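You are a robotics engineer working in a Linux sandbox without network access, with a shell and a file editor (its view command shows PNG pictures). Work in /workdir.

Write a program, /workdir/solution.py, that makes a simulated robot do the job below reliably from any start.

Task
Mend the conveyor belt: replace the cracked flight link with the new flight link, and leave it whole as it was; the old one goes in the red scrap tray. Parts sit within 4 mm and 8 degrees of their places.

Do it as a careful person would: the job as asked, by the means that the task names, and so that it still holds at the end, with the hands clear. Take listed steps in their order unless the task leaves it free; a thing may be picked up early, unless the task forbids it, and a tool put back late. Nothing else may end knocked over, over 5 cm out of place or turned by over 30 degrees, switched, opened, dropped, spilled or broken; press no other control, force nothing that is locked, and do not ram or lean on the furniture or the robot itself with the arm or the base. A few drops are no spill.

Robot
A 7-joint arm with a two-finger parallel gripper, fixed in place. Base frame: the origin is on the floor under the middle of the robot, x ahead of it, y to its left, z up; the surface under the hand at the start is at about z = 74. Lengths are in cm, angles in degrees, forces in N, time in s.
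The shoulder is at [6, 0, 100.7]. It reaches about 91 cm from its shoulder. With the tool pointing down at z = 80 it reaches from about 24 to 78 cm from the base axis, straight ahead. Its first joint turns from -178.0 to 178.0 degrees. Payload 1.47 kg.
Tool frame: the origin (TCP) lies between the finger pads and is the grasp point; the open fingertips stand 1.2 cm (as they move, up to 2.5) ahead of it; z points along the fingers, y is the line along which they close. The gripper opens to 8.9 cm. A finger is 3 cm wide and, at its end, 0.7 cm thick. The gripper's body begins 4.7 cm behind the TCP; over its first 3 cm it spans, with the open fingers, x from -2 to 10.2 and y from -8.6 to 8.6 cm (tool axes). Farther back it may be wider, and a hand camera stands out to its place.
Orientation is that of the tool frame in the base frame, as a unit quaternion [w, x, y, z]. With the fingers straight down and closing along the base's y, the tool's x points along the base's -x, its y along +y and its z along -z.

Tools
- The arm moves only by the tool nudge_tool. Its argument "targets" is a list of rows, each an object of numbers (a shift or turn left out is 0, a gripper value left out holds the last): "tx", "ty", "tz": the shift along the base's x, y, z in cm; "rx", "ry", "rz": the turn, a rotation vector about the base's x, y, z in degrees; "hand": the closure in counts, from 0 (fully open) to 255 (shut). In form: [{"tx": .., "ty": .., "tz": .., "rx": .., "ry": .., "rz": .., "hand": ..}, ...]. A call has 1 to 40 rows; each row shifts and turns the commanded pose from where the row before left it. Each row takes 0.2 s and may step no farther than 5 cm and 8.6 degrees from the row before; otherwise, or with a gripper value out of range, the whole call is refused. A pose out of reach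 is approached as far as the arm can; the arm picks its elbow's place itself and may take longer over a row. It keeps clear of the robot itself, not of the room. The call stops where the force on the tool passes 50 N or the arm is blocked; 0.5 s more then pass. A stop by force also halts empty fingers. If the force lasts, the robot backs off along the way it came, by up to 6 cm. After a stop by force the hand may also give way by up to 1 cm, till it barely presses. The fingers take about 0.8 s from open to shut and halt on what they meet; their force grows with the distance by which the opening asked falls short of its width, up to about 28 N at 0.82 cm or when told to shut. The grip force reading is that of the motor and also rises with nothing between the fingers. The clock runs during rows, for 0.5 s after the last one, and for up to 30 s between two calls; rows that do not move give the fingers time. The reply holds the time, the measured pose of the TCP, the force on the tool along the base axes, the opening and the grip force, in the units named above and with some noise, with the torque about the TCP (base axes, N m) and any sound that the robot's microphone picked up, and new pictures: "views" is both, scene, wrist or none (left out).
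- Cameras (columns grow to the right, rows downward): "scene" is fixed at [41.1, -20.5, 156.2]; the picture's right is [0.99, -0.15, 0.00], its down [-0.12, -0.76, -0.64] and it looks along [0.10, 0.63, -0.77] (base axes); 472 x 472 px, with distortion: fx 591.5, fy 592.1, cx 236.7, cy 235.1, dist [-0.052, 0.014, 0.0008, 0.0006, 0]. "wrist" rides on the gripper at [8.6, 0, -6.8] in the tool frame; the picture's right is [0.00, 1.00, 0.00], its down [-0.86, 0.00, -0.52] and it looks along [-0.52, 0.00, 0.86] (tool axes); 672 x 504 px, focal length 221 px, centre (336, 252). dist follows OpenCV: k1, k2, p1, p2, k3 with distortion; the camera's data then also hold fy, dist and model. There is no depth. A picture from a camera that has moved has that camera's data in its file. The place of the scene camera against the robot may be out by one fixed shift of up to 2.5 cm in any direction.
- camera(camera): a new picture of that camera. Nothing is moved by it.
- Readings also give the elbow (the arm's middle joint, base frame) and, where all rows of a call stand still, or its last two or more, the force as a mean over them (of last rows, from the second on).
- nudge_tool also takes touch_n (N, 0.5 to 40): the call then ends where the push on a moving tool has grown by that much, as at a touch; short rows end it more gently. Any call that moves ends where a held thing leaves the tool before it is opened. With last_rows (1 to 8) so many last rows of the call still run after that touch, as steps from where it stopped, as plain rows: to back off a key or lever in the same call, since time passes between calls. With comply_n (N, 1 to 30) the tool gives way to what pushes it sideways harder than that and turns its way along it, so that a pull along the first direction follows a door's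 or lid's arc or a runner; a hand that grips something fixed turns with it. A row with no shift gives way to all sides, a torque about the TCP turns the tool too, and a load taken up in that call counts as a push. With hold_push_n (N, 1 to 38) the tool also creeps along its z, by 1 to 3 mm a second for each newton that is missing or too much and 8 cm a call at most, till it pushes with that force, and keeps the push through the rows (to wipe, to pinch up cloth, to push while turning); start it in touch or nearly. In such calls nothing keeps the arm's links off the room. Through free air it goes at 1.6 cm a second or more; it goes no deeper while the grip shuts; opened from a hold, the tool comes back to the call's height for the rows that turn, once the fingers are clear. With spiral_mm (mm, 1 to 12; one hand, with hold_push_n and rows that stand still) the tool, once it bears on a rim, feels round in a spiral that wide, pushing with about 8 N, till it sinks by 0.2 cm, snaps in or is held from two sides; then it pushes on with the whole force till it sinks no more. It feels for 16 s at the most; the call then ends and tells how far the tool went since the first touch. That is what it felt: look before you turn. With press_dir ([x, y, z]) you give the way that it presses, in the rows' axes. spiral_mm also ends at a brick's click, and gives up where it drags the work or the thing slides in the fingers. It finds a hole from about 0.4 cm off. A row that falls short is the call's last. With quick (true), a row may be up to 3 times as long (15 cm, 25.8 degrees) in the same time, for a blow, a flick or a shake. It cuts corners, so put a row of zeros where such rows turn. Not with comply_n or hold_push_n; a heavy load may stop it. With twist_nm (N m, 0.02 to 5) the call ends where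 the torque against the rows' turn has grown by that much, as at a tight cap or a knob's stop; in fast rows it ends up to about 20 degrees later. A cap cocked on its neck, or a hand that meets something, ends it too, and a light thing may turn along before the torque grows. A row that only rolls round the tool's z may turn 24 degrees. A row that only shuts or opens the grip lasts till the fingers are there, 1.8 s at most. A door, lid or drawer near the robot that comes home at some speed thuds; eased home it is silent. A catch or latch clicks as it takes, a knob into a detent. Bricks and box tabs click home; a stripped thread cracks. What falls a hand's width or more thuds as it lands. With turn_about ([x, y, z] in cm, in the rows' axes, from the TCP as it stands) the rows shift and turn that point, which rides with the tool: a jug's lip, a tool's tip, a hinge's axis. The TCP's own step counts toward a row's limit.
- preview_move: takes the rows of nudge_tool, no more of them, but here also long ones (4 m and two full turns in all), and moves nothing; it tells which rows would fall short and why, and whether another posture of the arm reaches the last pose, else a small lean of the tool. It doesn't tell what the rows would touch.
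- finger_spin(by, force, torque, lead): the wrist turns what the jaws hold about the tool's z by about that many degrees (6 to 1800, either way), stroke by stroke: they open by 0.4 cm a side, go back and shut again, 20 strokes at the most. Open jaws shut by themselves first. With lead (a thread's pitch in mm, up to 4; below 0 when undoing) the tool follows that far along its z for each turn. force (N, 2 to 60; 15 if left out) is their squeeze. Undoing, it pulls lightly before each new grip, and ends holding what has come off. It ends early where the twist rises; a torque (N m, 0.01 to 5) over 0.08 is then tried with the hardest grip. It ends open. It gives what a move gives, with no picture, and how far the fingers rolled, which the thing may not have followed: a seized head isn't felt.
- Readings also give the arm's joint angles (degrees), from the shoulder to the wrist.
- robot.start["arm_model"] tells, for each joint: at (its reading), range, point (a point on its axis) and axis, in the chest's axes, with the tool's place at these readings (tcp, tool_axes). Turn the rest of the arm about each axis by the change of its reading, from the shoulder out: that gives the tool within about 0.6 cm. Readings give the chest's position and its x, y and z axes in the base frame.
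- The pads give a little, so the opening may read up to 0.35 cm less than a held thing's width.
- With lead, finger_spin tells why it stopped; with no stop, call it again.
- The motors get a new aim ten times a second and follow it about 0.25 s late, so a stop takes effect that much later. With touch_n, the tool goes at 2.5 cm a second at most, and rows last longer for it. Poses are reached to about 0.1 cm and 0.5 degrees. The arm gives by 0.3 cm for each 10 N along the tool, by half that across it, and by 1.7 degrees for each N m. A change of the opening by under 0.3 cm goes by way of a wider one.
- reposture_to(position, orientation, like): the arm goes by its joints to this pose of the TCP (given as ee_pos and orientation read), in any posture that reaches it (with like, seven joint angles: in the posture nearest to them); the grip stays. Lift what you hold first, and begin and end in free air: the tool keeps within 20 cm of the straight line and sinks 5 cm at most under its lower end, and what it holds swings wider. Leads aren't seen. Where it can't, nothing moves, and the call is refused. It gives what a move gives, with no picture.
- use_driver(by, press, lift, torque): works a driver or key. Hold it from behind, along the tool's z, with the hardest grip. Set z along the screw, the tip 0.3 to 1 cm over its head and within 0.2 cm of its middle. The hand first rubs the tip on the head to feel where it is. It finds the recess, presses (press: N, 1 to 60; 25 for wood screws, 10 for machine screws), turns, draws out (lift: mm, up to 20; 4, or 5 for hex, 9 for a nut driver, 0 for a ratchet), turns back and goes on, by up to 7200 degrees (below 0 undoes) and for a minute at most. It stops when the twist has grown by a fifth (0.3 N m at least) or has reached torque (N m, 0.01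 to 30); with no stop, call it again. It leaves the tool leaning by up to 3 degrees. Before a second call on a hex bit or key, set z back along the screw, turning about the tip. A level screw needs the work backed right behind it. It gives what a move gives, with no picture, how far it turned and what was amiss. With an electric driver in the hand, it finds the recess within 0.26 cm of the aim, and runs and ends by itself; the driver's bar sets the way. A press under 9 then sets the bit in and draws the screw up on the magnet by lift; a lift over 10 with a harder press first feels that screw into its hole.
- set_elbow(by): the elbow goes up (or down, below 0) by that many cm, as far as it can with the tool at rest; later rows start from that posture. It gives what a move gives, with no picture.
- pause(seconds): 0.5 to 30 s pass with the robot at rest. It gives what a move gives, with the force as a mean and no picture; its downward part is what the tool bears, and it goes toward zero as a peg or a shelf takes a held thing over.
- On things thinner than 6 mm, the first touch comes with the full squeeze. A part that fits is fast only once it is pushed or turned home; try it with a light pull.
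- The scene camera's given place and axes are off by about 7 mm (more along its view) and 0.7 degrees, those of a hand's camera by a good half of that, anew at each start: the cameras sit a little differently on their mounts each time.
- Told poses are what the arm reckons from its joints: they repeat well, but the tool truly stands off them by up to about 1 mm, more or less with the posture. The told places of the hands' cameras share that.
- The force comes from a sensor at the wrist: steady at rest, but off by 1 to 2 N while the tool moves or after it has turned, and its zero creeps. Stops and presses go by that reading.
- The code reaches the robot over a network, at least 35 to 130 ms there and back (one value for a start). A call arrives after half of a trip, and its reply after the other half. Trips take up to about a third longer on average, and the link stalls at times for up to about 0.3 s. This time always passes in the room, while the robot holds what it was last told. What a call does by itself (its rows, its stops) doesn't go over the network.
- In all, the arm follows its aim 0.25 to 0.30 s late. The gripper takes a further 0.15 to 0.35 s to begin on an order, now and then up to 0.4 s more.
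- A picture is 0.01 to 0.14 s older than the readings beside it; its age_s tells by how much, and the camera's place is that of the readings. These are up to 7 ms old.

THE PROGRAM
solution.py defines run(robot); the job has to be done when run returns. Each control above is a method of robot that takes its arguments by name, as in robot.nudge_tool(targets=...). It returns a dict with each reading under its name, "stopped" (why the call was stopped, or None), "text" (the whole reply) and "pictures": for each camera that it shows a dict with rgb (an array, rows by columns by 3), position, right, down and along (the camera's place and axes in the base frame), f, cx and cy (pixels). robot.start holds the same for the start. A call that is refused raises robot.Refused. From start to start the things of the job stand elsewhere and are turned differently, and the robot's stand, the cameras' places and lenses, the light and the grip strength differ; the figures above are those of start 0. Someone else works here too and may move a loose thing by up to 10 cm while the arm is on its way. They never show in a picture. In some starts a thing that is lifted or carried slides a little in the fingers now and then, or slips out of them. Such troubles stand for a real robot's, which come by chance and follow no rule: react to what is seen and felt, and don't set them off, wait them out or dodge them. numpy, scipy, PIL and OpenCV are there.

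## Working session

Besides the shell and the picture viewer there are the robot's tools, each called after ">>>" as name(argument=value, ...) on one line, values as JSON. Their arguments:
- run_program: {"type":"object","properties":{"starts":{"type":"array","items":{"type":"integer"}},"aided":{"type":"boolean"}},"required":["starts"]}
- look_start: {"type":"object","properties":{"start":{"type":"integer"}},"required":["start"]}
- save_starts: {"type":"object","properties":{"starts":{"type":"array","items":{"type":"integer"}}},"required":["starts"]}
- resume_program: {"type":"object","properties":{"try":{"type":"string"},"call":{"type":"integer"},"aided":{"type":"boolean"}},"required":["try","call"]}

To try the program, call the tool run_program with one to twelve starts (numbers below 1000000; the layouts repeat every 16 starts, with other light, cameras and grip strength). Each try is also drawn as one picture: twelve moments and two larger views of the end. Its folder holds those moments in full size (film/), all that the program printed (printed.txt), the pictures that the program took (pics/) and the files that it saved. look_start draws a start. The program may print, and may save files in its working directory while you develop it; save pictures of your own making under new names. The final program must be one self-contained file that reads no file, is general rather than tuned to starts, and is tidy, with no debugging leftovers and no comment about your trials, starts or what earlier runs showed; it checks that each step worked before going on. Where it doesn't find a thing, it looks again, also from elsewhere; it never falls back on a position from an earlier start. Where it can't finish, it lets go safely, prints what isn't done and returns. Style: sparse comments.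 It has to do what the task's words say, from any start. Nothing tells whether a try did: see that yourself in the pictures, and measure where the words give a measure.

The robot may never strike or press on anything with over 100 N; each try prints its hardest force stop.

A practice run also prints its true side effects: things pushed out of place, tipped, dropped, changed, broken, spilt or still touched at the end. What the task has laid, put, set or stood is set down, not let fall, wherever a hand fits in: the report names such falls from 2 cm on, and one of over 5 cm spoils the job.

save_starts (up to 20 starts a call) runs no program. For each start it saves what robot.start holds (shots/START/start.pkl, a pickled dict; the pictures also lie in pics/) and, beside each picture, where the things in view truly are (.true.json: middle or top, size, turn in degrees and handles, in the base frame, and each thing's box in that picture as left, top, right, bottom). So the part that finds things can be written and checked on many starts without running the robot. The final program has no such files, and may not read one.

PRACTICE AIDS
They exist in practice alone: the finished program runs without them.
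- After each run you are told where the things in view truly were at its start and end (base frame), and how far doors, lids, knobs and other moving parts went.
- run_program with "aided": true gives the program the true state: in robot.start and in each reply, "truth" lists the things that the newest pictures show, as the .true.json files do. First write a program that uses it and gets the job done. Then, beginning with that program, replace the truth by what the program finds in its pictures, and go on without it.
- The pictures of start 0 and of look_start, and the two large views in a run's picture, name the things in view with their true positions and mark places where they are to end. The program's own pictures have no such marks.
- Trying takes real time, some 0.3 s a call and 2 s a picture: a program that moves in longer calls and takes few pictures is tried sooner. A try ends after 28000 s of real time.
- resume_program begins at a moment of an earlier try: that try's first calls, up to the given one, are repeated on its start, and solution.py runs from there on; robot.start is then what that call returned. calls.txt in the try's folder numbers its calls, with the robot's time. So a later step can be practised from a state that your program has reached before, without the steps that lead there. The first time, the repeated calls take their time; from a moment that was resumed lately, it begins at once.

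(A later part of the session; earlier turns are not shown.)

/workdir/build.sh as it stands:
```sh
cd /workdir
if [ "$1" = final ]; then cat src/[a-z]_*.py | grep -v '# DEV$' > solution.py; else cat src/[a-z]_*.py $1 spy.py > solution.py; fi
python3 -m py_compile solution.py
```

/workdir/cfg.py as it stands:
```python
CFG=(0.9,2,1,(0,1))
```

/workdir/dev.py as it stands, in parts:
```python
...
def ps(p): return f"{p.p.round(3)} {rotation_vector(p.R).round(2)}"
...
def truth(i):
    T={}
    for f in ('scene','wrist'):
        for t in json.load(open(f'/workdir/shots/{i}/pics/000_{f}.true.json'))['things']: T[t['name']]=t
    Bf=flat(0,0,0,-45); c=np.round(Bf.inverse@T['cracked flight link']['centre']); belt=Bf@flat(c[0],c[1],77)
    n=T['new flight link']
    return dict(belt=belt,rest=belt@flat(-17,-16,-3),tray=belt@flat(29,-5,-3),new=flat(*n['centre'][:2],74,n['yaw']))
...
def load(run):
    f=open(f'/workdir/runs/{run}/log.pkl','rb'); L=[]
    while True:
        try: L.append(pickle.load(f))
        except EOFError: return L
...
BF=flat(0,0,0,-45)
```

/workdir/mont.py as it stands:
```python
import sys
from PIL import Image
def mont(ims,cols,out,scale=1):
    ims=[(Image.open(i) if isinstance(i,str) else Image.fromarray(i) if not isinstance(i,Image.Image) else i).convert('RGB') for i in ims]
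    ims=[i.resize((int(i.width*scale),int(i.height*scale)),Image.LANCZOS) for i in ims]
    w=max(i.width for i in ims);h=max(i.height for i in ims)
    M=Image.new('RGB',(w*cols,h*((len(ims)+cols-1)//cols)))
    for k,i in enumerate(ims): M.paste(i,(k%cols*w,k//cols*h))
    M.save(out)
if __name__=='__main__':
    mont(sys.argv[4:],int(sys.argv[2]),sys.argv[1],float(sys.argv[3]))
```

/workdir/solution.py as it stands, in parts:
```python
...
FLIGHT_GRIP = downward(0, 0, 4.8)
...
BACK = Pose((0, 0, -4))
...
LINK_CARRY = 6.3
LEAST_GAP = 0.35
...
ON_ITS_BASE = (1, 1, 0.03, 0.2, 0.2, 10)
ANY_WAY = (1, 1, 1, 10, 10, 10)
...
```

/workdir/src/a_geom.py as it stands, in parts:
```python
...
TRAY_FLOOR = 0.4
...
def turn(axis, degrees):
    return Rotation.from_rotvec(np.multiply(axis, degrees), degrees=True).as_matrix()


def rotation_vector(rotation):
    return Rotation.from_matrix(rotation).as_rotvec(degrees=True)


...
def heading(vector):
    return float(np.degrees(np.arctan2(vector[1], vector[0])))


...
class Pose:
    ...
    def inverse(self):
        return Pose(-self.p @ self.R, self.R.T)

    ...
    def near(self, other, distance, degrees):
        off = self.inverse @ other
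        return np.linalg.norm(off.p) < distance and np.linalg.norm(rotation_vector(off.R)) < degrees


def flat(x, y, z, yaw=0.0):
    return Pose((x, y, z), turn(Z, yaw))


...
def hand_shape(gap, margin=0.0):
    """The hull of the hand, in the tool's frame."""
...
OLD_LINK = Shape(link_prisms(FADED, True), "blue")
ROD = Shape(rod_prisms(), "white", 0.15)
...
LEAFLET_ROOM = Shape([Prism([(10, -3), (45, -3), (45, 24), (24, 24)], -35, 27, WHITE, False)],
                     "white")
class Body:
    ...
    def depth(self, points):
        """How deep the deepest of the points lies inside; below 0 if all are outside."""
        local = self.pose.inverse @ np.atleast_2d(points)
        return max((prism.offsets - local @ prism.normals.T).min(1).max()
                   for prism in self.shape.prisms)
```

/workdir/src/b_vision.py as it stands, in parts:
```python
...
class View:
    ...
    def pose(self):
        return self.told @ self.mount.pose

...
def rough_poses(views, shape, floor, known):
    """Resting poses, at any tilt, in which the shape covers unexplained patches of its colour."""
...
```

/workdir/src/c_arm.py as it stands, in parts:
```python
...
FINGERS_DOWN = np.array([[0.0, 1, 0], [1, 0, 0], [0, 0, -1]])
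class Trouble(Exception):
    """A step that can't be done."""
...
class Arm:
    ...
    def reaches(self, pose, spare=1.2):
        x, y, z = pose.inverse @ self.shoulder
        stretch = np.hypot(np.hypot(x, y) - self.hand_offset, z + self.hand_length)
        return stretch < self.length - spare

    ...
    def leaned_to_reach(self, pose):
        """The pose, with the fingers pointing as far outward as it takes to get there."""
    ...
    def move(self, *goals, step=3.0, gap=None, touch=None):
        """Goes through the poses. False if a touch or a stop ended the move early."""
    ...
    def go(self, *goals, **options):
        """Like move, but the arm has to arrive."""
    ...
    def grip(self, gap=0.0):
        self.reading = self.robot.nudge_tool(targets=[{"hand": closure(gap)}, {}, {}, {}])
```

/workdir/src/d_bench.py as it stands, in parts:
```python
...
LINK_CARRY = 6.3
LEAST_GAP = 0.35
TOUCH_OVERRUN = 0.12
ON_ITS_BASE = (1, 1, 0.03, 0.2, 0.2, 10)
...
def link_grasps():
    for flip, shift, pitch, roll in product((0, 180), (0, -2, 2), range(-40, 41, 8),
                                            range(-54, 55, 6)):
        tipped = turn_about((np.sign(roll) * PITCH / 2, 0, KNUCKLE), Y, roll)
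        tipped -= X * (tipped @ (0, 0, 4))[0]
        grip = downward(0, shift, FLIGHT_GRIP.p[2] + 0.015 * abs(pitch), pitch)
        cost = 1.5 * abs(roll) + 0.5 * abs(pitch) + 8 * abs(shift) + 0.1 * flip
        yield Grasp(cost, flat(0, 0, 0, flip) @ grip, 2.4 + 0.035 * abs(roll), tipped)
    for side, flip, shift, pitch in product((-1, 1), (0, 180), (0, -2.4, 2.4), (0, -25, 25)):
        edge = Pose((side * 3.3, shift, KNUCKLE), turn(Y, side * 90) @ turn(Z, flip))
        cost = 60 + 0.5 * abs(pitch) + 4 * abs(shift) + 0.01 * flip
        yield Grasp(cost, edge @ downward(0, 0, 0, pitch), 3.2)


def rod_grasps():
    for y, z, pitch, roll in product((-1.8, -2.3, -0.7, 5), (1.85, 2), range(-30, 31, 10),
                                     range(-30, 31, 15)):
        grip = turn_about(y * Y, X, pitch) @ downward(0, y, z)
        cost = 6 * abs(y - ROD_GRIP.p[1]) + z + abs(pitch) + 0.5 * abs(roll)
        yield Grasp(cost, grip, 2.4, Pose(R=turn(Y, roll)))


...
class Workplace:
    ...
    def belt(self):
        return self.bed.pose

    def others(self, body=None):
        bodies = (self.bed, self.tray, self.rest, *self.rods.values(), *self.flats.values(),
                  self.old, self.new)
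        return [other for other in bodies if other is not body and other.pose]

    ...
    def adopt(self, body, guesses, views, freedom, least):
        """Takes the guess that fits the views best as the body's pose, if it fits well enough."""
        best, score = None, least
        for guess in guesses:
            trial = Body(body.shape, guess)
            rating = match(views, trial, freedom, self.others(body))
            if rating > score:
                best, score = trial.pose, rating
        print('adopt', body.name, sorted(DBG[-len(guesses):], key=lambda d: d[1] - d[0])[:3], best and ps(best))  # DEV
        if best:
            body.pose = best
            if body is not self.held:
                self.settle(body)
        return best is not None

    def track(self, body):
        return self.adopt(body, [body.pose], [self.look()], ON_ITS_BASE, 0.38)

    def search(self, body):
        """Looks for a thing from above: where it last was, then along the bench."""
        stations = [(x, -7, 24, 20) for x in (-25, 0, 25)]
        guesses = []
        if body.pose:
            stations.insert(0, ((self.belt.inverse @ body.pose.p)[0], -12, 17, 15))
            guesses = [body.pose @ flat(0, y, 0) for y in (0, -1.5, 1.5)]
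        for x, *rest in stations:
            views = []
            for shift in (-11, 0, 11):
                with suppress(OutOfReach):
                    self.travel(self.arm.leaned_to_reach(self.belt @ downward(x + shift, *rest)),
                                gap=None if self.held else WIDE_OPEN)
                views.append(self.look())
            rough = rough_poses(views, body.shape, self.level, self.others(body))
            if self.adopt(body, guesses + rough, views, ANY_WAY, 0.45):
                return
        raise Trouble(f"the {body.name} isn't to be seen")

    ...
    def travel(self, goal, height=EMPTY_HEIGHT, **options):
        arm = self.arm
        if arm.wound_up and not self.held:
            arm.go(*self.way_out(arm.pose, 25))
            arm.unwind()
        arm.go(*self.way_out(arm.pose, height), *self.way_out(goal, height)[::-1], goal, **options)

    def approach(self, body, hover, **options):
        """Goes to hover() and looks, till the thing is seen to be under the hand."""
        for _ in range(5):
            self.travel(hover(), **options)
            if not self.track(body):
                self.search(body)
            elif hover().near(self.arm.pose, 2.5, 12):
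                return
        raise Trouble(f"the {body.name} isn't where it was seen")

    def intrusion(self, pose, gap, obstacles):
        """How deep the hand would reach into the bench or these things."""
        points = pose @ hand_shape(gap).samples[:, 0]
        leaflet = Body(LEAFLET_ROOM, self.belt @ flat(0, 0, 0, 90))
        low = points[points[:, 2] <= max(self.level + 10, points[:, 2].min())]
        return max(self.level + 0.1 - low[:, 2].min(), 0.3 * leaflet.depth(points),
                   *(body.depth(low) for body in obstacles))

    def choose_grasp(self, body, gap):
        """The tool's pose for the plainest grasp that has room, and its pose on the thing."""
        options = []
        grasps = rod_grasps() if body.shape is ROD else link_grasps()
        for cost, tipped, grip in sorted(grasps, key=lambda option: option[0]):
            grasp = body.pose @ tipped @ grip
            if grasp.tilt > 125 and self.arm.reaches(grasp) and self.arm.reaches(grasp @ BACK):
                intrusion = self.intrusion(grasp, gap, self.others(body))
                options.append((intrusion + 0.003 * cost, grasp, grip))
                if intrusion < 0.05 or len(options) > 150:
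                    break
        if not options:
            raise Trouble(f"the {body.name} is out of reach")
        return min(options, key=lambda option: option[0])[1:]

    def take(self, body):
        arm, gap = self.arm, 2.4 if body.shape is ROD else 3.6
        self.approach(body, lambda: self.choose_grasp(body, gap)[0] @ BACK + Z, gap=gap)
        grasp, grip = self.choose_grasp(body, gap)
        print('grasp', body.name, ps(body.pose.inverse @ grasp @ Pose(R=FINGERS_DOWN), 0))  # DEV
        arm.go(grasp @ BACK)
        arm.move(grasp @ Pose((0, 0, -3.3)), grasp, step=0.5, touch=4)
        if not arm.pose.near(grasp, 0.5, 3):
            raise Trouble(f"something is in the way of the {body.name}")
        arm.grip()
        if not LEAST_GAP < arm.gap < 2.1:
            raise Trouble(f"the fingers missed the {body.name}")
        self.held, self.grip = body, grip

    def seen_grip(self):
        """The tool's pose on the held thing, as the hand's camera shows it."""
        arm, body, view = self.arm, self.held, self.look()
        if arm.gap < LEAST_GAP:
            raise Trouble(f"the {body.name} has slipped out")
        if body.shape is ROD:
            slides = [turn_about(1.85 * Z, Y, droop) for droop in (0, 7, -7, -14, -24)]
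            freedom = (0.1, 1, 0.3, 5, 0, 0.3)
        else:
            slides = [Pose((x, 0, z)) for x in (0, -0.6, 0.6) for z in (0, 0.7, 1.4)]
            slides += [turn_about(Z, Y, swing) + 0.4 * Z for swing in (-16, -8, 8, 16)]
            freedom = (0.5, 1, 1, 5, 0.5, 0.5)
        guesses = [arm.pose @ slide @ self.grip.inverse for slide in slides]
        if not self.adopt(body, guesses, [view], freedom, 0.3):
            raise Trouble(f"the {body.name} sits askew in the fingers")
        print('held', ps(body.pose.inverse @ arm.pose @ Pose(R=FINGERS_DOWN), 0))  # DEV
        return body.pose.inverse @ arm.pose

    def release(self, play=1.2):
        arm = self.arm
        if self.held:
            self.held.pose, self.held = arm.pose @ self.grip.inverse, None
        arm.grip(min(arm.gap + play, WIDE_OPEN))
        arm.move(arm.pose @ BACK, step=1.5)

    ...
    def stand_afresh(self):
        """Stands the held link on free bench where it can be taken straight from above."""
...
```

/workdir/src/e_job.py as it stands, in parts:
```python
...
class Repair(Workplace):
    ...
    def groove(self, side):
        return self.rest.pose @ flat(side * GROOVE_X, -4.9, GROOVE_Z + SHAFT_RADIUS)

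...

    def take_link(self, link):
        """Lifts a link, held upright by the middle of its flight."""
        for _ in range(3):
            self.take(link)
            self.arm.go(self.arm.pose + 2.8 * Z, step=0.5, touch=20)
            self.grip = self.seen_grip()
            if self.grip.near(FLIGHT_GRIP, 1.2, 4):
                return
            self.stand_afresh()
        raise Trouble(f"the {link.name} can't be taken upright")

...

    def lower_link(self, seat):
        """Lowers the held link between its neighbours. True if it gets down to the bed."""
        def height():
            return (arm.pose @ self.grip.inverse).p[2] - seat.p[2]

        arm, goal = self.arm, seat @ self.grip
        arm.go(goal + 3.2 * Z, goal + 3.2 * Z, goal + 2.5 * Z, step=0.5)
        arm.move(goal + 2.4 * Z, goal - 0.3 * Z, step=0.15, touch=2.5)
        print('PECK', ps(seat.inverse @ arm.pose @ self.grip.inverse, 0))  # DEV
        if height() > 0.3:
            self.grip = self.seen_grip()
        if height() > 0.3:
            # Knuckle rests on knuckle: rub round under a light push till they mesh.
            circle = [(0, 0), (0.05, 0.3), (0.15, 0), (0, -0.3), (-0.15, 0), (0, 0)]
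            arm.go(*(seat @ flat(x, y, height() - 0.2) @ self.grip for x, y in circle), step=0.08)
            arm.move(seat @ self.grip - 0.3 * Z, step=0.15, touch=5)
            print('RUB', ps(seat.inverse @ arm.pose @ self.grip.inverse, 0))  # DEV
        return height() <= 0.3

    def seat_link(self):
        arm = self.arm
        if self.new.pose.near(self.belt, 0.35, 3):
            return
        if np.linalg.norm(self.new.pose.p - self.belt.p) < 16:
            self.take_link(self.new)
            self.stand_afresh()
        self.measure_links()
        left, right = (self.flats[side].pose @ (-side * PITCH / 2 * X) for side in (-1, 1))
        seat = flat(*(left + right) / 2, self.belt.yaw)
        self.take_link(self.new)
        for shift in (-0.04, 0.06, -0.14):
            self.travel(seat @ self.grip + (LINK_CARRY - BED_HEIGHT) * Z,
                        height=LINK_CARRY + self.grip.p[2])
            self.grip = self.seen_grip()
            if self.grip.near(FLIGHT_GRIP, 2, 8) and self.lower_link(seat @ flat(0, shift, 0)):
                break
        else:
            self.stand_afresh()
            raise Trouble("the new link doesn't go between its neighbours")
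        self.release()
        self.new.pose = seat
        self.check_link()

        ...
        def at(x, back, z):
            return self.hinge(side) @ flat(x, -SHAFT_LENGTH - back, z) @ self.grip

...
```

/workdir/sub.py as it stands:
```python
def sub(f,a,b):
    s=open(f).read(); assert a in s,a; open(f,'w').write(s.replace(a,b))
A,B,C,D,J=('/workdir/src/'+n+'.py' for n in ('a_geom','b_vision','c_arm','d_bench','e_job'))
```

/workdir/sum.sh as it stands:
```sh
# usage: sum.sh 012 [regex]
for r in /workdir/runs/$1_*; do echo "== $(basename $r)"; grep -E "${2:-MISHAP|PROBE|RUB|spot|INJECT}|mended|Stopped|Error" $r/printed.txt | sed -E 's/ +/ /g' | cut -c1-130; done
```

```bash
cd /workdir && python3 - <<'E'
from sub import *
s=open(D).read(); i=s.index("    def intrusion"); j=s.index("    def seen_grip")
s=s[:i]+'''    def intrusion(self, pose, gap, obstacles):
        """How deep the hand, open or shut, would reach into the bench or these things."""
        points = pose @ hand_shape(gap).samples[:, 0]
        low = points[points[:, 2] <= max(self.level + 10, points[:, 2].min())]
        edges = np.vstack([body.pose @ body.shape.samples[:, 0] for body in obstacles])
        leaflet = Body(LEAFLET_ROOM, self.belt @ flat(0, 0, 0, 90))
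        return max(self.level + 0.1 - low[:, 2].min(), 0.3 * leaflet.depth(points),
                   *(body.depth(low) for body in obstacles),
                   *(Body(hand_shape(width, 0.2), pose).depth(edges) for width in (0, gap)))

    def choose_grasp(self, body):
        """The plainest grasp that has room, and the tool's pose for it."""
        best, score = None, np.inf
        grasps = rod_grasps() if body.shape is ROD else link_grasps()
        for grasp in sorted(grasps, key=lambda option: option.cost):
            if grasp.cost >= score:
                break
            tool = body.pose @ grasp.tipped @ grasp.grip
            if tool.tilt > 125 and self.arm.reaches(tool) and self.arm.reaches(tool @ BACK):
                cost = grasp.cost + 300 * max(0, self.intrusion(tool, grasp.gap, self.others(body)))
                if cost < score:
                    best, score = (grasp, tool), cost
        if not best:
            raise Trouble(f"the {body.name} is out of reach")
        self.score = score  # DEV
        return best

    def take(self, body):
        arm = self.arm
        self.approach(body, lambda: self.choose_grasp(body)[1] @ BACK + Z, gap=NARROW)
        grasp, tool = self.choose_grasp(body)
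        print('grasp', body.name, ps(body.pose.inverse @ tool @ Pose(R=FINGERS_DOWN), 0), round(grasp.cost), round(self.score))  # DEV
        arm.go(tool @ BACK, gap=grasp.gap)
        arm.move(tool @ Pose((0, 0, -3.3)), tool, step=0.5, touch=4)
        if not arm.pose.near(tool, 0.5, 3):
            raise Trouble(f"something is in the way of the {body.name}")
        arm.grip()
        if not LEAST_GAP < arm.gap < 2.1:
            raise Trouble(f"the fingers missed the {body.name}")
        self.held, self.grip = body, grasp.grip

'''+s[j:]
open(D,'w').write(s)
sub(D,"2.4 + 0.035","NARROW + 0.035")
sub(D,"grip, 2.4, Pose","grip, NARROW, Pose")
sub(D,"LEAST_GAP = 0.35\n","NARROW = 2.4\nLEAST_GAP = 0.35\n")
sub(D,"            if rating > score:","            if rating > score and trial.corners[:, 2].min() > self.level - 1:")
sub(D,'''        stations = [(x, -7, 24, 20) for x in (-25, 0, 25)]
        guesses = []
        if body.pose:
            stations.insert(0, ((self.belt.inverse @ body.pose.p)[0], -12, 17, 15))
''','''        stations = [(x, -7, 24, 20) for x in (-25, 0, 25)]
        guesses = []
        if body.pose:
            last = (self.belt.inverse @ body.pose.p)[0]
            stations = sorted([(last, -12, 17, 15), *stations], key=lambda at: abs(at[0] - last))
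''')
sub(D,'''            rough = rough_poses(''','''            for other in (self.tray, self.rest):
                if other.pose:
                    self.adopt(other, [other.pose], views, ON_ITS_BASE, 0.6)
            rough = rough_poses(''')
sub(D,"views, ANY_WAY, 0.45)","views, ANY_WAY, 0.4)")
sub(D,'''            self.travel(hover(), **options)
            if not self.track(body):
                self.search(body)
            elif hover().near(self.arm.pose, 2.5, 12):
                return
''','''            self.travel(hover(), **options)
            if not self.track(body):
                self.search(body)
            elif hover().near(self.arm.pose, 2.5, 12):
                return
''')
s=open(J).read(); i=s.index("    def take_link"); j=s.index("    def lower_link")
s=s[:i]+'''    def lift_link(self, link):
        self.take(link)
        self.arm.go(self.arm.pose + 2.8 * Z, step=0.5, touch=20)
        self.grip = self.seen_grip()

    def lift_upright(self, link):
        """Lifts a link by the middle of its flight, setting it down for a new grasp if need be."""
        for _ in range(3):
            self.lift_link(link)
            if self.grip.near(FLIGHT_GRIP, 1.2, 4):
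                return
            self.stand_afresh()
        raise Trouble(f"the {link.name} can't be taken upright")

    def scrapped(self):
        x, y, z = (self.tray.pose.inverse @ self.old.corners).T
        return abs(x).max() < 6.5 and abs(y).max() < 9.4 and z.min() < 1.2

    def scrap_link(self):
        def goal():
            sideways, _, fingers = self.grip.R.T
            hanging = Pose(R=turn(Z, 180 * (sideways[1] < 0))
                           @ turn(Y, heading((-fingers[2], fingers[0]))))
            corners = hanging @ OLD_LINK.corners
            foot = np.r_[(corners.min(0) + corners.max(0))[:2] / 2, corners[:, 2].min()]
            laid = self.tray.pose @ (hanging - foot + (-0.7, -0.7, TRAY_FLOOR))
            return arm.leaned_to_reach(laid @ self.grip)

        arm = self.arm
        if self.scrapped():
            return
        self.lift_link(self.old)
        arm.go(arm.pose + Z * max(0, self.level + LINK_CARRY - self.old.corners[:, 2].min()))
        self.approach(self.tray, lambda: goal() + 4.8 * Z, height=0)
        self.grip = self.seen_grip()
        arm.move(goal() + 4.3 * Z, goal() - 0.6 * Z, step=0.3, touch=2)
        self.release()
        if not self.track(self.old):
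            self.search(self.old)
        if not self.scrapped():
            raise Trouble("the cracked link doesn't lie in the tray")

'''+s[j:]
open(J,'w').write(s)
sub(J,'''            self.take_link(self.new)
            self.stand_afresh()''','''            self.lift_link(self.new)
            self.stand_afresh()''')
sub(J,"self.take_link(self.new)","self.lift_upright(self.new)")
E
cat > t9.py <<'E'
from dev import *
class R: pass
def job(i):
    r=R(); r.start=pickle.load(open(f'shots/{i}/start.pkl','rb')); j=Repair(r); T=truth(i); b=T['belt']
    j.bed.pose=j.old.pose=b; j.tray.pose=T['tray']; j.rest.pose=T['rest']; j.new.pose=T['new']
    for k,l in j.flats.items(): l.pose=b@flat(5*k,0,0)
    for k,l in j.rods.items(): l.pose=b@flat(2.5*k,-6,.85)
    return j
def show(j,b):
    t=time.time(); g,tool=j.choose_grasp(b); return f"{rotation_vector((b.pose.inverse@tool).R@FINGERS_DOWN).round(0)+0} y{g.grip.p[1]:.1f} c{g.cost:.0f}/{j.score:.0f} {time.time()-t:.0f}s"
if __name__=='__main__':
  for i in range(16):
    j=job(i); o=[show(j,j.rods[-1]),show(j,j.old)]
    for s in (-1,1): j.rods[s].pose=j.groove(s)
    print(i,*o,show(j,j.rods[1]),'NEW',show(j,j.new))
  j=job(4); j.old.pose=BF@Pose((16.14,68.14,76.26),turn((1.25,54.94,-3.81),1)); print(show(j,j.old))
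  j=job(6); j.old.pose=BF@Pose((19.07,52.52,74.21),turn((-0.2,5.25,0.02),1)); print(show(j,j.old))
  j=job(1); j.old.pose=BF@Pose((31.13,53.68,76.6),turn((0.41,53.23,-1.61),1)); j.tray.pose=j.belt@flat(27.85,-4.5,-3,3); print(show(j,j.old))
E
python3 t9.py | sed -E 's/ +/ /g'
```

```text
0 [0. 0. 0.] y-1.8 c2/2 0s [0. 0. 0.] y0.0 c0/0 0s [0. 0. 0.] y-1.8 c2/2 0s NEW [0. 0. 0.] y0.0 c0/0 0s
1 [0. 0. 0.] y-1.8 c2/2 0s [0. 0. 0.] y0.0 c0/0 0s [0. 0. 0.] y-1.8 c2/2 0s NEW [0. 0. 0.] y0.0 c0/0 0s
2 [0. 0. 0.] y-1.8 c2/2 0s [0. 0. 0.] y0.0 c0/0 0s [0. 0. 0.] y-1.8 c2/2 0s NEW [8. 0. 0.] y0.0 c4/4 0s
3 [0. 0. 0.] y-1.8 c2/2 0s [0. 0. 0.] y0.0 c0/0 0s [0. 0. 0.] y-1.8 c2/2 0s NEW [-16. 0. 0.] y0.0 c8/8 0s
4 [0. 0. 0.] y-1.8 c2/2 0s [0. 0. 0.] y0.0 c0/0 0s [0. 0. 0.] y-1.8 c2/2 0s NEW [ 0. -30. 0.] y2.0 c61/61 0s
5 [0. 0. 0.] y-1.8 c2/2 0s [0. 0. 0.] y0.0 c0/0 0s [0. 0. 0.] y-1.8 c2/2 0s NEW [0. 0. 0.] y0.0 c0/0 0s
6 [0. 0. 0.] y-1.8 c2/2 0s [0. 0. 0.] y0.0 c0/0 0s [0. 0. 0.] y-1.8 c2/2 0s NEW [0. 0. 0.] y0.0 c0/0 0s
7 [0. 0. 0.] y-1.8 c2/2 0s [0. 0. 0.] y0.0 c0/0 0s [0. 0. 0.] y-1.8 c2/2 0s NEW [ 0. 12. 0.] y0.0 c18/18 0s
8 [0. 0. 0.] y-1.8 c2/2 0s [0. 0. 0.] y0.0 c0/0 0s [0. 0. 0.] y-1.8 c2/2 0s NEW [0. 0. 0.] y0.0 c0/0 0s
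9 [0. 0. 0.] y-1.8 c2/2 0s [0. 0. 0.] y0.0 c0/0 0s [0. 0. 0.] y-1.8 c2/2 0s NEW [0. 0. 0.] y0.0 c0/0 0s
10 [0. 0. 0.] y-1.8 c2/2 0s [0. 0. 0.] y0.0 c0/0 0s [0. 0. 0.] y-1.8 c2/2 0s NEW [ 0. -6. 0.] y0.0 c9/9 0s
11 [0. 0. 0.] y-1.8 c2/2 0s [0. 0. 0.] y0.0 c0/0 0s [0. 0. 0.] y-1.8 c2/2 0s NEW [0. 0. 0.] y0.0 c0/0 0s
12 [0. 0. 0.] y-1.8 c2/2 0s [0. 0. 0.] y0.0 c0/0 0s [0. 0. 0.] y-1.8 c2/2 0s NEW [0. 0. 0.] y0.0 c0/0 0s
13 [0. 0. 0.] y-1.8 c2/2 0s [0. 0. 0.] y0.0 c0/0 0s [0. 0. 0.] y-1.8 c2/2 0s NEW [0. 0. 0.] y0.0 c0/0 0s
14 [0. 0. 0.] y-1.8 c2/2 0s [0. 0. 0.] y0.0 c0/0 0s [0. 0. 0.] y-1.8 c2/2 0s NEW [0. 0. 0.] y0.0 c0/0 0s
15 [0. 0. 0.] y-1.8 c2/2 0s [0. 0. 0.] y0.0 c0/0 0s [0. 0. 0.] y-1.8 c2/2 0s NEW [ 0. 13. 180.] y-2.0 c38/41 3s
[ 0. -48. 0.] y0.0 c72/147 10s
[0. 0. 0.] y0.0 c0/0 0s
[ 0. -48. 0.] y0.0 c72/72 5s
```

```bash
cd /workdir && python3 - <<'E'
from sub import *
sub(D,'''        leaflet = Body(LEAFLET_ROOM''','''        edges = edges[np.argsort(np.linalg.norm(edges - pose.p, axis=1))[:1500]]
        leaflet = Body(LEAFLET_ROOM''')
E
./build.sh cfg.py
```

```text
(no output)
```

>>> run_program(starts=[22,1,4,15,7,26], aided=true)

```text
start 22: the program ran to its end; ended at 381 s after 183 calls; force stops 0; side effects: none; picture: runs/016_start22/film.png
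truly, at the start (base frame, cm): flat belt link middle [32.5, 46.7, 77.9], turned -45.0 degrees; flat belt link middle [36.0, 43.1, 77.9], turned -45.0 degrees; flat belt link middle [43.1, 36.1, 77.9], turned -45.0 degrees; flat belt link middle [46.7, 32.5, 77.9], turned -45.0 degrees; new flight link middle [14.2, 59.4, 76.7], turned -174.0 degrees; white hinge rod middle [33.5, 44.2, 77.8], turned -45.0 degrees; white hinge rod middle [37.1, 40.6, 77.8], turned -45.0 degrees; white hinge rod middle [40.6, 37.1, 77.8], turned -45.0 degrees; white hinge rod middle [44.1, 33.5, 77.8], turned -45.0 degrees; cracked flight link middle [39.6, 39.6, 79.7], turned -45.0 degrees; scrap tray top [56.6, 15.6, 74.4], turned -45.0 degrees; rod rest middle [16.2, 40.3, 75.1], turned -45.0 degrees; belt leaflet middle [49.6, 61.3, 87.3], turned -33.0 degrees
truly, at the end (base frame, cm): flat belt link middle [32.5, 46.7, 77.9], turned -44.0 degrees; flat belt link middle [36.1, 43.2, 77.9], turned -45.0 degrees; flat belt link middle [43.1, 36.1, 77.9], turned -44.0 degrees; flat belt link middle [46.7, 32.5, 77.9], turned -44.0 degrees; new flight link middle [39.6, 39.6, 79.7], turned -45.0 degrees; white hinge rod middle [33.5, 44.1, 77.8], turned -44.0 degrees; white hinge rod middle [37.1, 40.6, 77.8], turned -45.0 degrees; white hinge rod middle [40.6, 37.1, 77.8], turned -44.0 degrees; white hinge rod middle [44.1, 33.5, 77.8], turned -44.0 degrees; cracked flight link middle [55.8, 15.5, 77.1], turned -45.0 degrees; scrap tray top [56.7, 15.4, 74.4], turned -45.0 degrees; rod rest middle [16.3, 40.3, 75.1], turned -45.0 degrees; belt leaflet middle [49.6, 61.3, 87.3], turned -33.0 degrees; red scrap tray middle [56.7, 15.4, 76.0], turned -45.0 degrees

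start 1: the program ran to its end; ended at 298 s after 147 calls; force stops 0; side effects: none; picture: runs/016_start1/film.png
truly, at the start (base frame, cm): flat belt link middle [43.1, 36.1, 77.9], turned -45.0 degrees; flat belt link middle [46.7, 32.5, 77.9], turned -45.0 degrees; flat belt link middle [53.7, 25.5, 77.9], turned -45.0 degrees; flat belt link middle [57.3, 21.9, 77.9], turned -45.0 degrees; new flight link middle [35.2, 60.7, 76.7], turned 122.0 degrees; white hinge rod middle [44.1, 33.5, 77.8], turned -45.0 degrees; white hinge rod middle [47.7, 30.0, 77.8], turned -45.0 degrees; white hinge rod middle [51.2, 26.5, 77.8], turned -45.0 degrees; white hinge rod middle [54.7, 22.9, 77.8], turned -45.0 degrees; cracked flight link middle [50.2, 29.0, 79.7], turned -45.0 degrees; scrap tray top [67.2, 5.0, 74.4], turned -45.0 degrees; red scrap tray middle [67.2, 5.0, 76.0], turned -45.0 degrees; rod rest middle [26.9, 29.7, 75.1], turned -45.0 degrees
truly, at the end (base frame, cm): flat belt link middle [43.2, 36.0, 77.9], turned -44.0 degrees; flat belt link middle [46.8, 32.5, 77.9], turned -44.0 degrees; flat belt link middle [53.9, 25.4, 77.9], turned -44.0 degrees; flat belt link middle [57.3, 21.9, 77.9], turned -45.0 degrees; new flight link middle [50.3, 29.0, 79.7], turned -44.0 degrees; white hinge rod middle [44.2, 33.5, 77.8], turned -44.0 degrees; white hinge rod middle [47.8, 30.0, 77.8], turned -44.0 degrees; white hinge rod middle [51.3, 26.4, 77.8], turned -44.0 degrees; white hinge rod middle [54.8, 22.9, 77.8], turned -45.0 degrees; cracked flight link middle [66.4, 5.0, 77.1], turned -45.0 degrees; scrap tray top [67.3, 4.9, 74.4], turned -45.0 degrees; rod rest middle [26.9, 29.7, 75.1], turned -45.0 degrees;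 belt leaflet middle [70.6, 43.8, 87.3], turned -55.0 degrees; red scrap tray middle [67.3, 4.9, 76.0], turned -45.0 degrees

start 4: the program ran to its end; ended at 318 s after 154 calls; force stops 0; side effects: none; picture: runs/016_start4/film.png
truly, at the start (base frame, cm): flat belt link middle [43.1, 57.3, 77.9], turned -45.0 degrees; flat belt link middle [46.6, 53.8, 77.9], turned -45.0 degrees; flat belt link middle [53.7, 46.7, 77.9], turned -45.0 degrees; flat belt link middle [57.3, 43.2, 77.9], turned -45.0 degrees; new flight link middle [39.2, 75.4, 76.7], turned 81.0 degrees; white hinge rod middle [44.1, 54.8, 77.8], turned -45.0 degrees; white hinge rod middle [47.7, 51.2, 77.8], turned -45.0 degrees; white hinge rod middle [51.2, 47.7, 77.8], turned -45.0 degrees; white hinge rod middle [54.7, 44.2, 77.8], turned -45.0 degrees; cracked flight link middle [50.2, 50.2, 79.7], turned -45.0 degrees; scrap tray top [67.2, 26.2, 74.4], turned -45.0 degrees; red scrap tray middle [67.2, 26.2, 76.0], turned -45.0 degrees
truly, at the end (base frame, cm): flat belt link middle [43.1, 57.4, 77.9], turned -45.0 degrees; flat belt link middle [46.7, 53.8, 77.9], turned -46.0 degrees; flat belt link middle [53.8, 46.7, 77.9], turned -46.0 degrees; flat belt link middle [57.3, 43.2, 77.9], turned -45.0 degrees; new flight link middle [50.2, 50.2, 79.7], turned -46.0 degrees; white hinge rod middle [44.1, 54.8, 77.8], turned -46.0 degrees; white hinge rod middle [47.7, 51.3, 77.8], turned -46.0 degrees; white hinge rod middle [51.2, 47.7, 77.8], turned -46.0 degrees; white hinge rod middle [54.7, 44.2, 77.8], turned -45.0 degrees; cracked flight link middle [67.6, 25.2, 76.3], turned 136.0 degrees; scrap tray top [67.2, 26.2, 74.4], turned -45.0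 degrees; rod rest middle [26.9, 50.9, 75.1], turned -45.0 degrees; belt leaflet middle [76.6, 58.5, 87.3], turned -49.0 degrees; red scrap tray middle [67.2, 26.2, 76.0], turned -45.0 degrees

start 15: the program ran to its end; ended at 287 s after 141 calls; force stops 0; side effects: none; picture: runs/016_start15/film.png
truly, at the start (base frame, cm): flat belt link middle [43.1, 36.1, 77.9], turned -45.0 degrees; flat belt link middle [46.7, 32.5, 77.9], turned -45.0 degrees; flat belt link middle [53.7, 25.5, 77.9], turned -45.0 degrees; flat belt link middle [57.3, 21.9, 77.9], turned -45.0 degrees; new flight link middle [39.2, 57.2, 76.7], turned -53.0 degrees; white hinge rod middle [44.1, 33.5, 77.8], turned -45.0 degrees; white hinge rod middle [47.7, 30.0, 77.8], turned -45.0 degrees; white hinge rod middle [51.2, 26.5, 77.8], turned -45.0 degrees; white hinge rod middle [54.7, 22.9, 77.8], turned -45.0 degrees; cracked flight link middle [50.2, 29.0, 79.7], turned -45.0 degrees; scrap tray top [67.2, 5.0, 74.4], turned -45.0 degrees; rod rest middle [26.9, 29.7, 75.1], turned -45.0 degrees
truly, at the end (base frame, cm): flat belt link middle [43.1, 36.1, 77.9], turned -45.0 degrees; flat belt link middle [46.6, 32.6, 77.9], turned -45.0 degrees; flat belt link middle [53.7, 25.6, 77.9], turned -45.0 degrees; flat belt link middle [57.3, 21.9, 77.9], turned -45.0 degrees; new flight link middle [50.2, 29.1, 79.7], turned -45.0 degrees; white hinge rod middle [44.1, 33.6, 77.8], turned -45.0 degrees; white hinge rod middle [47.6, 30.1, 77.8], turned -45.0 degrees; white hinge rod middle [51.2, 26.6, 77.8], turned -45.0 degrees; white hinge rod middle [54.7, 23.0, 77.8], turned -45.0 degrees; cracked flight link middle [66.3, 5.0, 77.1], turned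 -45.0 degrees; scrap tray top [67.2, 4.9, 74.4], turned -45.0 degrees; rod rest middle [26.9, 29.7, 75.1], turned -45.0 degrees; red scrap tray middle [67.2, 4.9, 76.0], turned -45.0 degrees; belt leaflet middle [75.1, 49.3, 87.3], turned -33.0 degrees

start 7: the program ran to its end; ended at 419 s after 183 calls; force stops 0; side effects: none; picture: runs/016_start7/film.png
truly, at the start (base frame, cm): flat belt link middle [36.0, 57.3, 77.9], turned -45.0 degrees; flat belt link middle [39.6, 53.8, 77.9], turned -45.0 degrees; flat belt link middle [46.7, 46.7, 77.9], turned -45.0 degrees; flat belt link middle [50.2, 43.2, 77.9], turned -45.0 degrees; new flight link middle [27.8, 72.4, 76.7], turned -91.0 degrees; white hinge rod middle [37.0, 54.8, 77.8], turned -45.0 degrees; white hinge rod middle [40.6, 51.2, 77.8], turned -45.0 degrees; white hinge rod middle [44.1, 47.7, 77.8], turned -45.0 degrees; white hinge rod middle [47.7, 44.2, 77.8], turned -45.0 degrees; cracked flight link middle [43.1, 50.2, 79.7], turned -45.0 degrees; scrap tray top [60.1, 26.2, 74.4], turned -45.0 degrees; rod rest middle [19.8, 50.9, 75.1], turned -45.0 degrees
truly, at the end (base frame, cm): flat belt link middle [36.1, 57.3, 77.9], turned -45.0 degrees; flat belt link middle [39.7, 53.7, 77.9], turned -45.0 degrees; flat belt link middle [46.7, 46.7, 77.9], turned -45.0 degrees; flat belt link middle [50.2, 43.1, 77.9], turned -45.0 degrees; new flight link middle [43.2, 50.2, 79.7], turned -45.0 degrees; white hinge rod middle [37.1, 54.7, 77.8], turned -45.0 degrees; white hinge rod middle [40.6, 51.1, 77.8], turned -45.0 degrees; white hinge rod middle [44.2, 47.7, 77.8], turned -45.0 degrees; white hinge rod middle [47.7, 44.1, 77.8], turned -45.0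 degrees; cracked flight link middle [60.9, 25.5, 77.1], turned -56.0 degrees; scrap tray top [61.7, 24.6, 74.4], turned -53.0 degrees; rod rest middle [19.8, 50.9, 75.1], turned -45.0 degrees; red scrap tray middle [61.7, 24.6, 76.0], turned -53.0 degrees; belt leaflet middle [69.1, 68.1, 87.3], turned -31.0 degrees

start 26: the program ran to its end; ended at 270 s after 129 calls; force stops 0; side effects: none; picture: runs/016_start26/film.png
truly, at the start (base frame, cm): flat belt link middle [46.6, 53.8, 77.9], turned -45.0 degrees; flat belt link middle [50.2, 50.2, 77.9], turned -45.0 degrees; flat belt link middle [57.3, 43.2, 77.9], turned -45.0 degrees; flat belt link middle [60.8, 39.6, 77.9], turned -45.0 degrees; new flight link middle [34.7, 67.0, 76.7], turned 52.0 degrees; white hinge rod middle [47.7, 51.2, 77.8], turned -45.0 degrees; white hinge rod middle [51.2, 47.7, 77.8], turned -45.0 degrees; white hinge rod middle [54.7, 44.2, 77.8], turned -45.0 degrees; white hinge rod middle [58.3, 40.6, 77.8], turned -45.0 degrees; cracked flight link middle [53.7, 46.7, 79.7], turned -45.0 degrees; scrap tray top [70.7, 22.7, 74.4], turned -45.0 degrees; rod rest middle [30.4, 47.4, 75.1], turned -45.0 degrees; red scrap tray middle [70.7, 22.7, 76.0], turned -45.0 degrees
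truly, at the end (base frame, cm): flat belt link middle [46.6, 53.8, 77.9], turned -45.0 degrees; flat belt link middle [50.2, 50.3, 77.9], turned -45.0 degrees; flat belt link middle [57.3, 43.2, 77.9], turned -45.0 degrees; flat belt link middle [60.8, 39.6, 77.9], turned -45.0 degrees; new flight link middle [53.7, 46.8, 79.7], turned -45.0 degrees; white hinge rod middle [47.6, 51.2, 77.8], turned -45.0 degrees; white hinge rod middle [51.2, 47.8, 77.8], turned -45.0 degrees; white hinge rod middle [54.7, 44.2, 77.8], turned -45.0 degrees; white hinge rod middle [58.3, 40.6, 77.8], turned -45.0 degrees; cracked flight link middle [72.2, 22.6, 76.3], turned 133.0 degrees; scrap tray top [71.0, 22.3, 74.4], turned -46.0 degrees; rod rest middle [30.4, 47.4, 75.1], turned -45.0 degrees; belt leaflet middle [73.2, 62.1, 87.3], turned -31.0 degrees; red scrap tray middle [71.0, 22.3, 76.0], turned -46.0 degrees
```

```bash
cd /workdir && ./sum.sh 016 'MISHAP|PROBE|RUB|spot|INJECT|grasp .* link|crack.*t[0-9]{2,}|new f.*t[0-9]{2,}'
```

```text
== 016_start1
grasp cracked link [ 0. -0. 4.8] [0. 0. 0.] 0 0
INJECT 7 15 0.0
MISHAP the held thing left the tool
grasp cracked link [0. 0. 4.8] [0. 0. 0.] 0 0
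grasp new link [0. 0. 4.8] [0. 0. 0.] 0 0
INJECT 15 31 0.0
MISHAP the held thing left the tool
 #91 pic 30 wrist new f[-4.38, 56.57, 79.0]y91t26
grasp new link [0. 0. 4.8] [0. 0. 0.] 0 0
 #104 pic 35 wrist new f[-4.38, 56.57, 81.9]y91t26
 #128 pic 41 wrist flat [20.15, 56.07, 77.9]y1t0 new f[15.06, 56.07, 79.7]y1t0 white[17.61, 54.94, 77.8]y1t90 white[22.56, 54.94, 
The belt is mended.
== 016_start15
grasp cracked link [-0. 0. 4.8] [0. 0. 0.] 0 0
INJECT 2 15 0.88
MISHAP a place is out of reach
INJECT 0 31 0.8
grasp cracked link [ 0. -0. 4.8] [0. 0. 0.] 0 0
grasp new link [ 0. -2. 4.92] [ 0. 12.56 179.56] 38 42
spot [-11.99 56.04 74.01] [ 0. 0. -8.21]
grasp new link [0. 0. 4.8] [0. 0. 0.] 0 0
 #104 pic 33 wrist flat [9.9, 56.0, 77.9]y0t0 new f[14.92, 56.07, 79.7]y1t0 white[7.42, 54.94, 77.8]y0t90 white[22.42, 54.94, 77.8
 #120 pic 37 wrist flat [19.87, 56.07, 77.9]y0t0 new f[14.92, 56.07, 79.7]y0t0 white[17.39, 55.01, 77.8]y0t90
The belt is mended.
== 016_start22
grasp cracked link [0. 0. 4.8] [0. 0. 0.] 0 0
INJECT 0 2 0.0
MISHAP the held thing left the tool
grasp cracked link [0. 0. 4.8] [0. 0. 0.] 0 0
INJECT 7 15 0.0
MISHAP the held thing left the tool
grasp cracked link [ 0. -0. 4.8] [0. 0. 0.] 0 0
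grasp new link [0. 0. 4.8] [0. 0. 0.] 0 0
 #124 pic 40 wrist new f[0.07, 56.07, 79.7]y1t0 white[2.55, 55.01, 77.8]y0t90
 #150 pic 45 wrist flat [-10.04, 56.0, 77.9]y1t0 flat [-5.16, 55.93, 77.9]y1t0 flat [4.95, 56.0, 77.9]y1t0 flat [10.04, 56.0, 77.9
MISHAP the hinge rod sticks
 #181 pic 55 wrist flat [-5.02, 56.07, 77.9]y0t0 new f[-0.0, 56.0, 79.7]y0t0 white[-7.5, 54.87, 77.8]y1t90 white[2.47, 54.94, 77.8
The belt is mended.
== 016_start26
grasp cracked link [ 0. -0. 4.8] [0. 0. 0.] 0 0
INJECT 7 15 0.0
MISHAP the held thing left the tool
grasp cracked link [0. 0. 4.8] [0. 0. 0.] 0 0
INJECT 2 9 0.0
MISHAP the held thing left the tool
 #73 pic 24 wrist crack[35.07, 67.03, 76.3]y178t125 red s[34.44, 65.97, 76.0]y-1t0
grasp new link [-0.08 0. 5.04] [ 0. -6. 0.] 9 9
 #110 pic 35 wrist new f[5.02, 71.06, 79.7]y0t0 white[7.5, 70.0, 77.8]y0t90
 #127 pic 40 wrist flat [-0.07, 71.06, 77.9]y0t0 new f[4.88, 71.06, 79.7]y0t0 white[2.4, 70.0, 77.8]y0t90
The belt is mended.
== 016_start4
grasp cracked link [-0. -0. 4.8] [0. 0. 0.] 0 0
INJECT 6 15 0.0
MISHAP the held thing left the tool
 #55 pic 19 wrist crack[19.8, 69.16, 77.6]y0t80
grasp cracked link [-3.3 -0. 0.9] [ 0. -90. -0.] 60 60
 #66 pic 23 wrist crack[19.8, 69.16, 80.4]y0t80
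 #69 pic 24 wrist crack[28.0, 65.05, 82.6]y153t91
 #74 pic 26 wrist crack[29.98, 65.62, 76.3]y181t125
grasp new link [-0.58 -0. 5.84] [-23.45 -29.56 -6.28] 57 57
 #92 pic 33 wrist new f[-26.3, 82.17, 80.5]y125t30
spot [-30.15 65.34 73.97] [ 0. 0. 124.45]
INJECT 10 19 0.0
MISHAP the held thing left the tool
grasp new link [0. 0. 4.8] [0. 0. 0.] 0 0
 #119 pic 41 wrist new f[-0.0, 70.99, 79.7]y0t0 white[7.5, 69.86, 77.8]y0t90
 #135 pic 45 wrist new f[-0.07, 71.06, 79.7]y0t0 white[2.4, 70.0, 77.8]y0t90
 #152 pic 50 wrist flat [-10.11, 71.06, 77.9]y0t0 flat [-5.02, 71.06, 77.9]y-1t0 flat [5.02, 71.06, 77.9]y-1t0 new f[-0.0, 70.99, 
The belt is mended.
== 016_start7
grasp cracked link [0. 0. 4.8] [0. 0. 0.] 0 0
INJECT 7 15 0.0
MISHAP the held thing left the tool
 #55 pic 19 wrist crack[13.36, 62.86, 78.0]y-4t52
grasp cracked link [-1.13 0. 5.57] [ 36.95 -51.72 18.83] 101 129
INJECT 1 10 0.0
MISHAP the held thing left the tool
grasp new link [ 0.7 -2. 5.65] [ -61.93 -22.67 -161.32] 105 231
 #103 pic 37 wrist new f[-29.84, 81.6, 80.6]y-46t44
spot [-29.03 65.91 73.97] [ -0. -0. -136.45]
grasp new link [0. 0. 4.8] [0. 0. 0.] 0 0
 #138 pic 45 wrist flat [5.02, 65.97, 77.9]y0t0 new f[-4.95, 66.04, 79.7]y0t0 white[-2.47, 64.98, 77.8]y0t90 white[2.55, 64.91, 77
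MISHAP the hinge rod didn't find its hole
The belt is mended.
```

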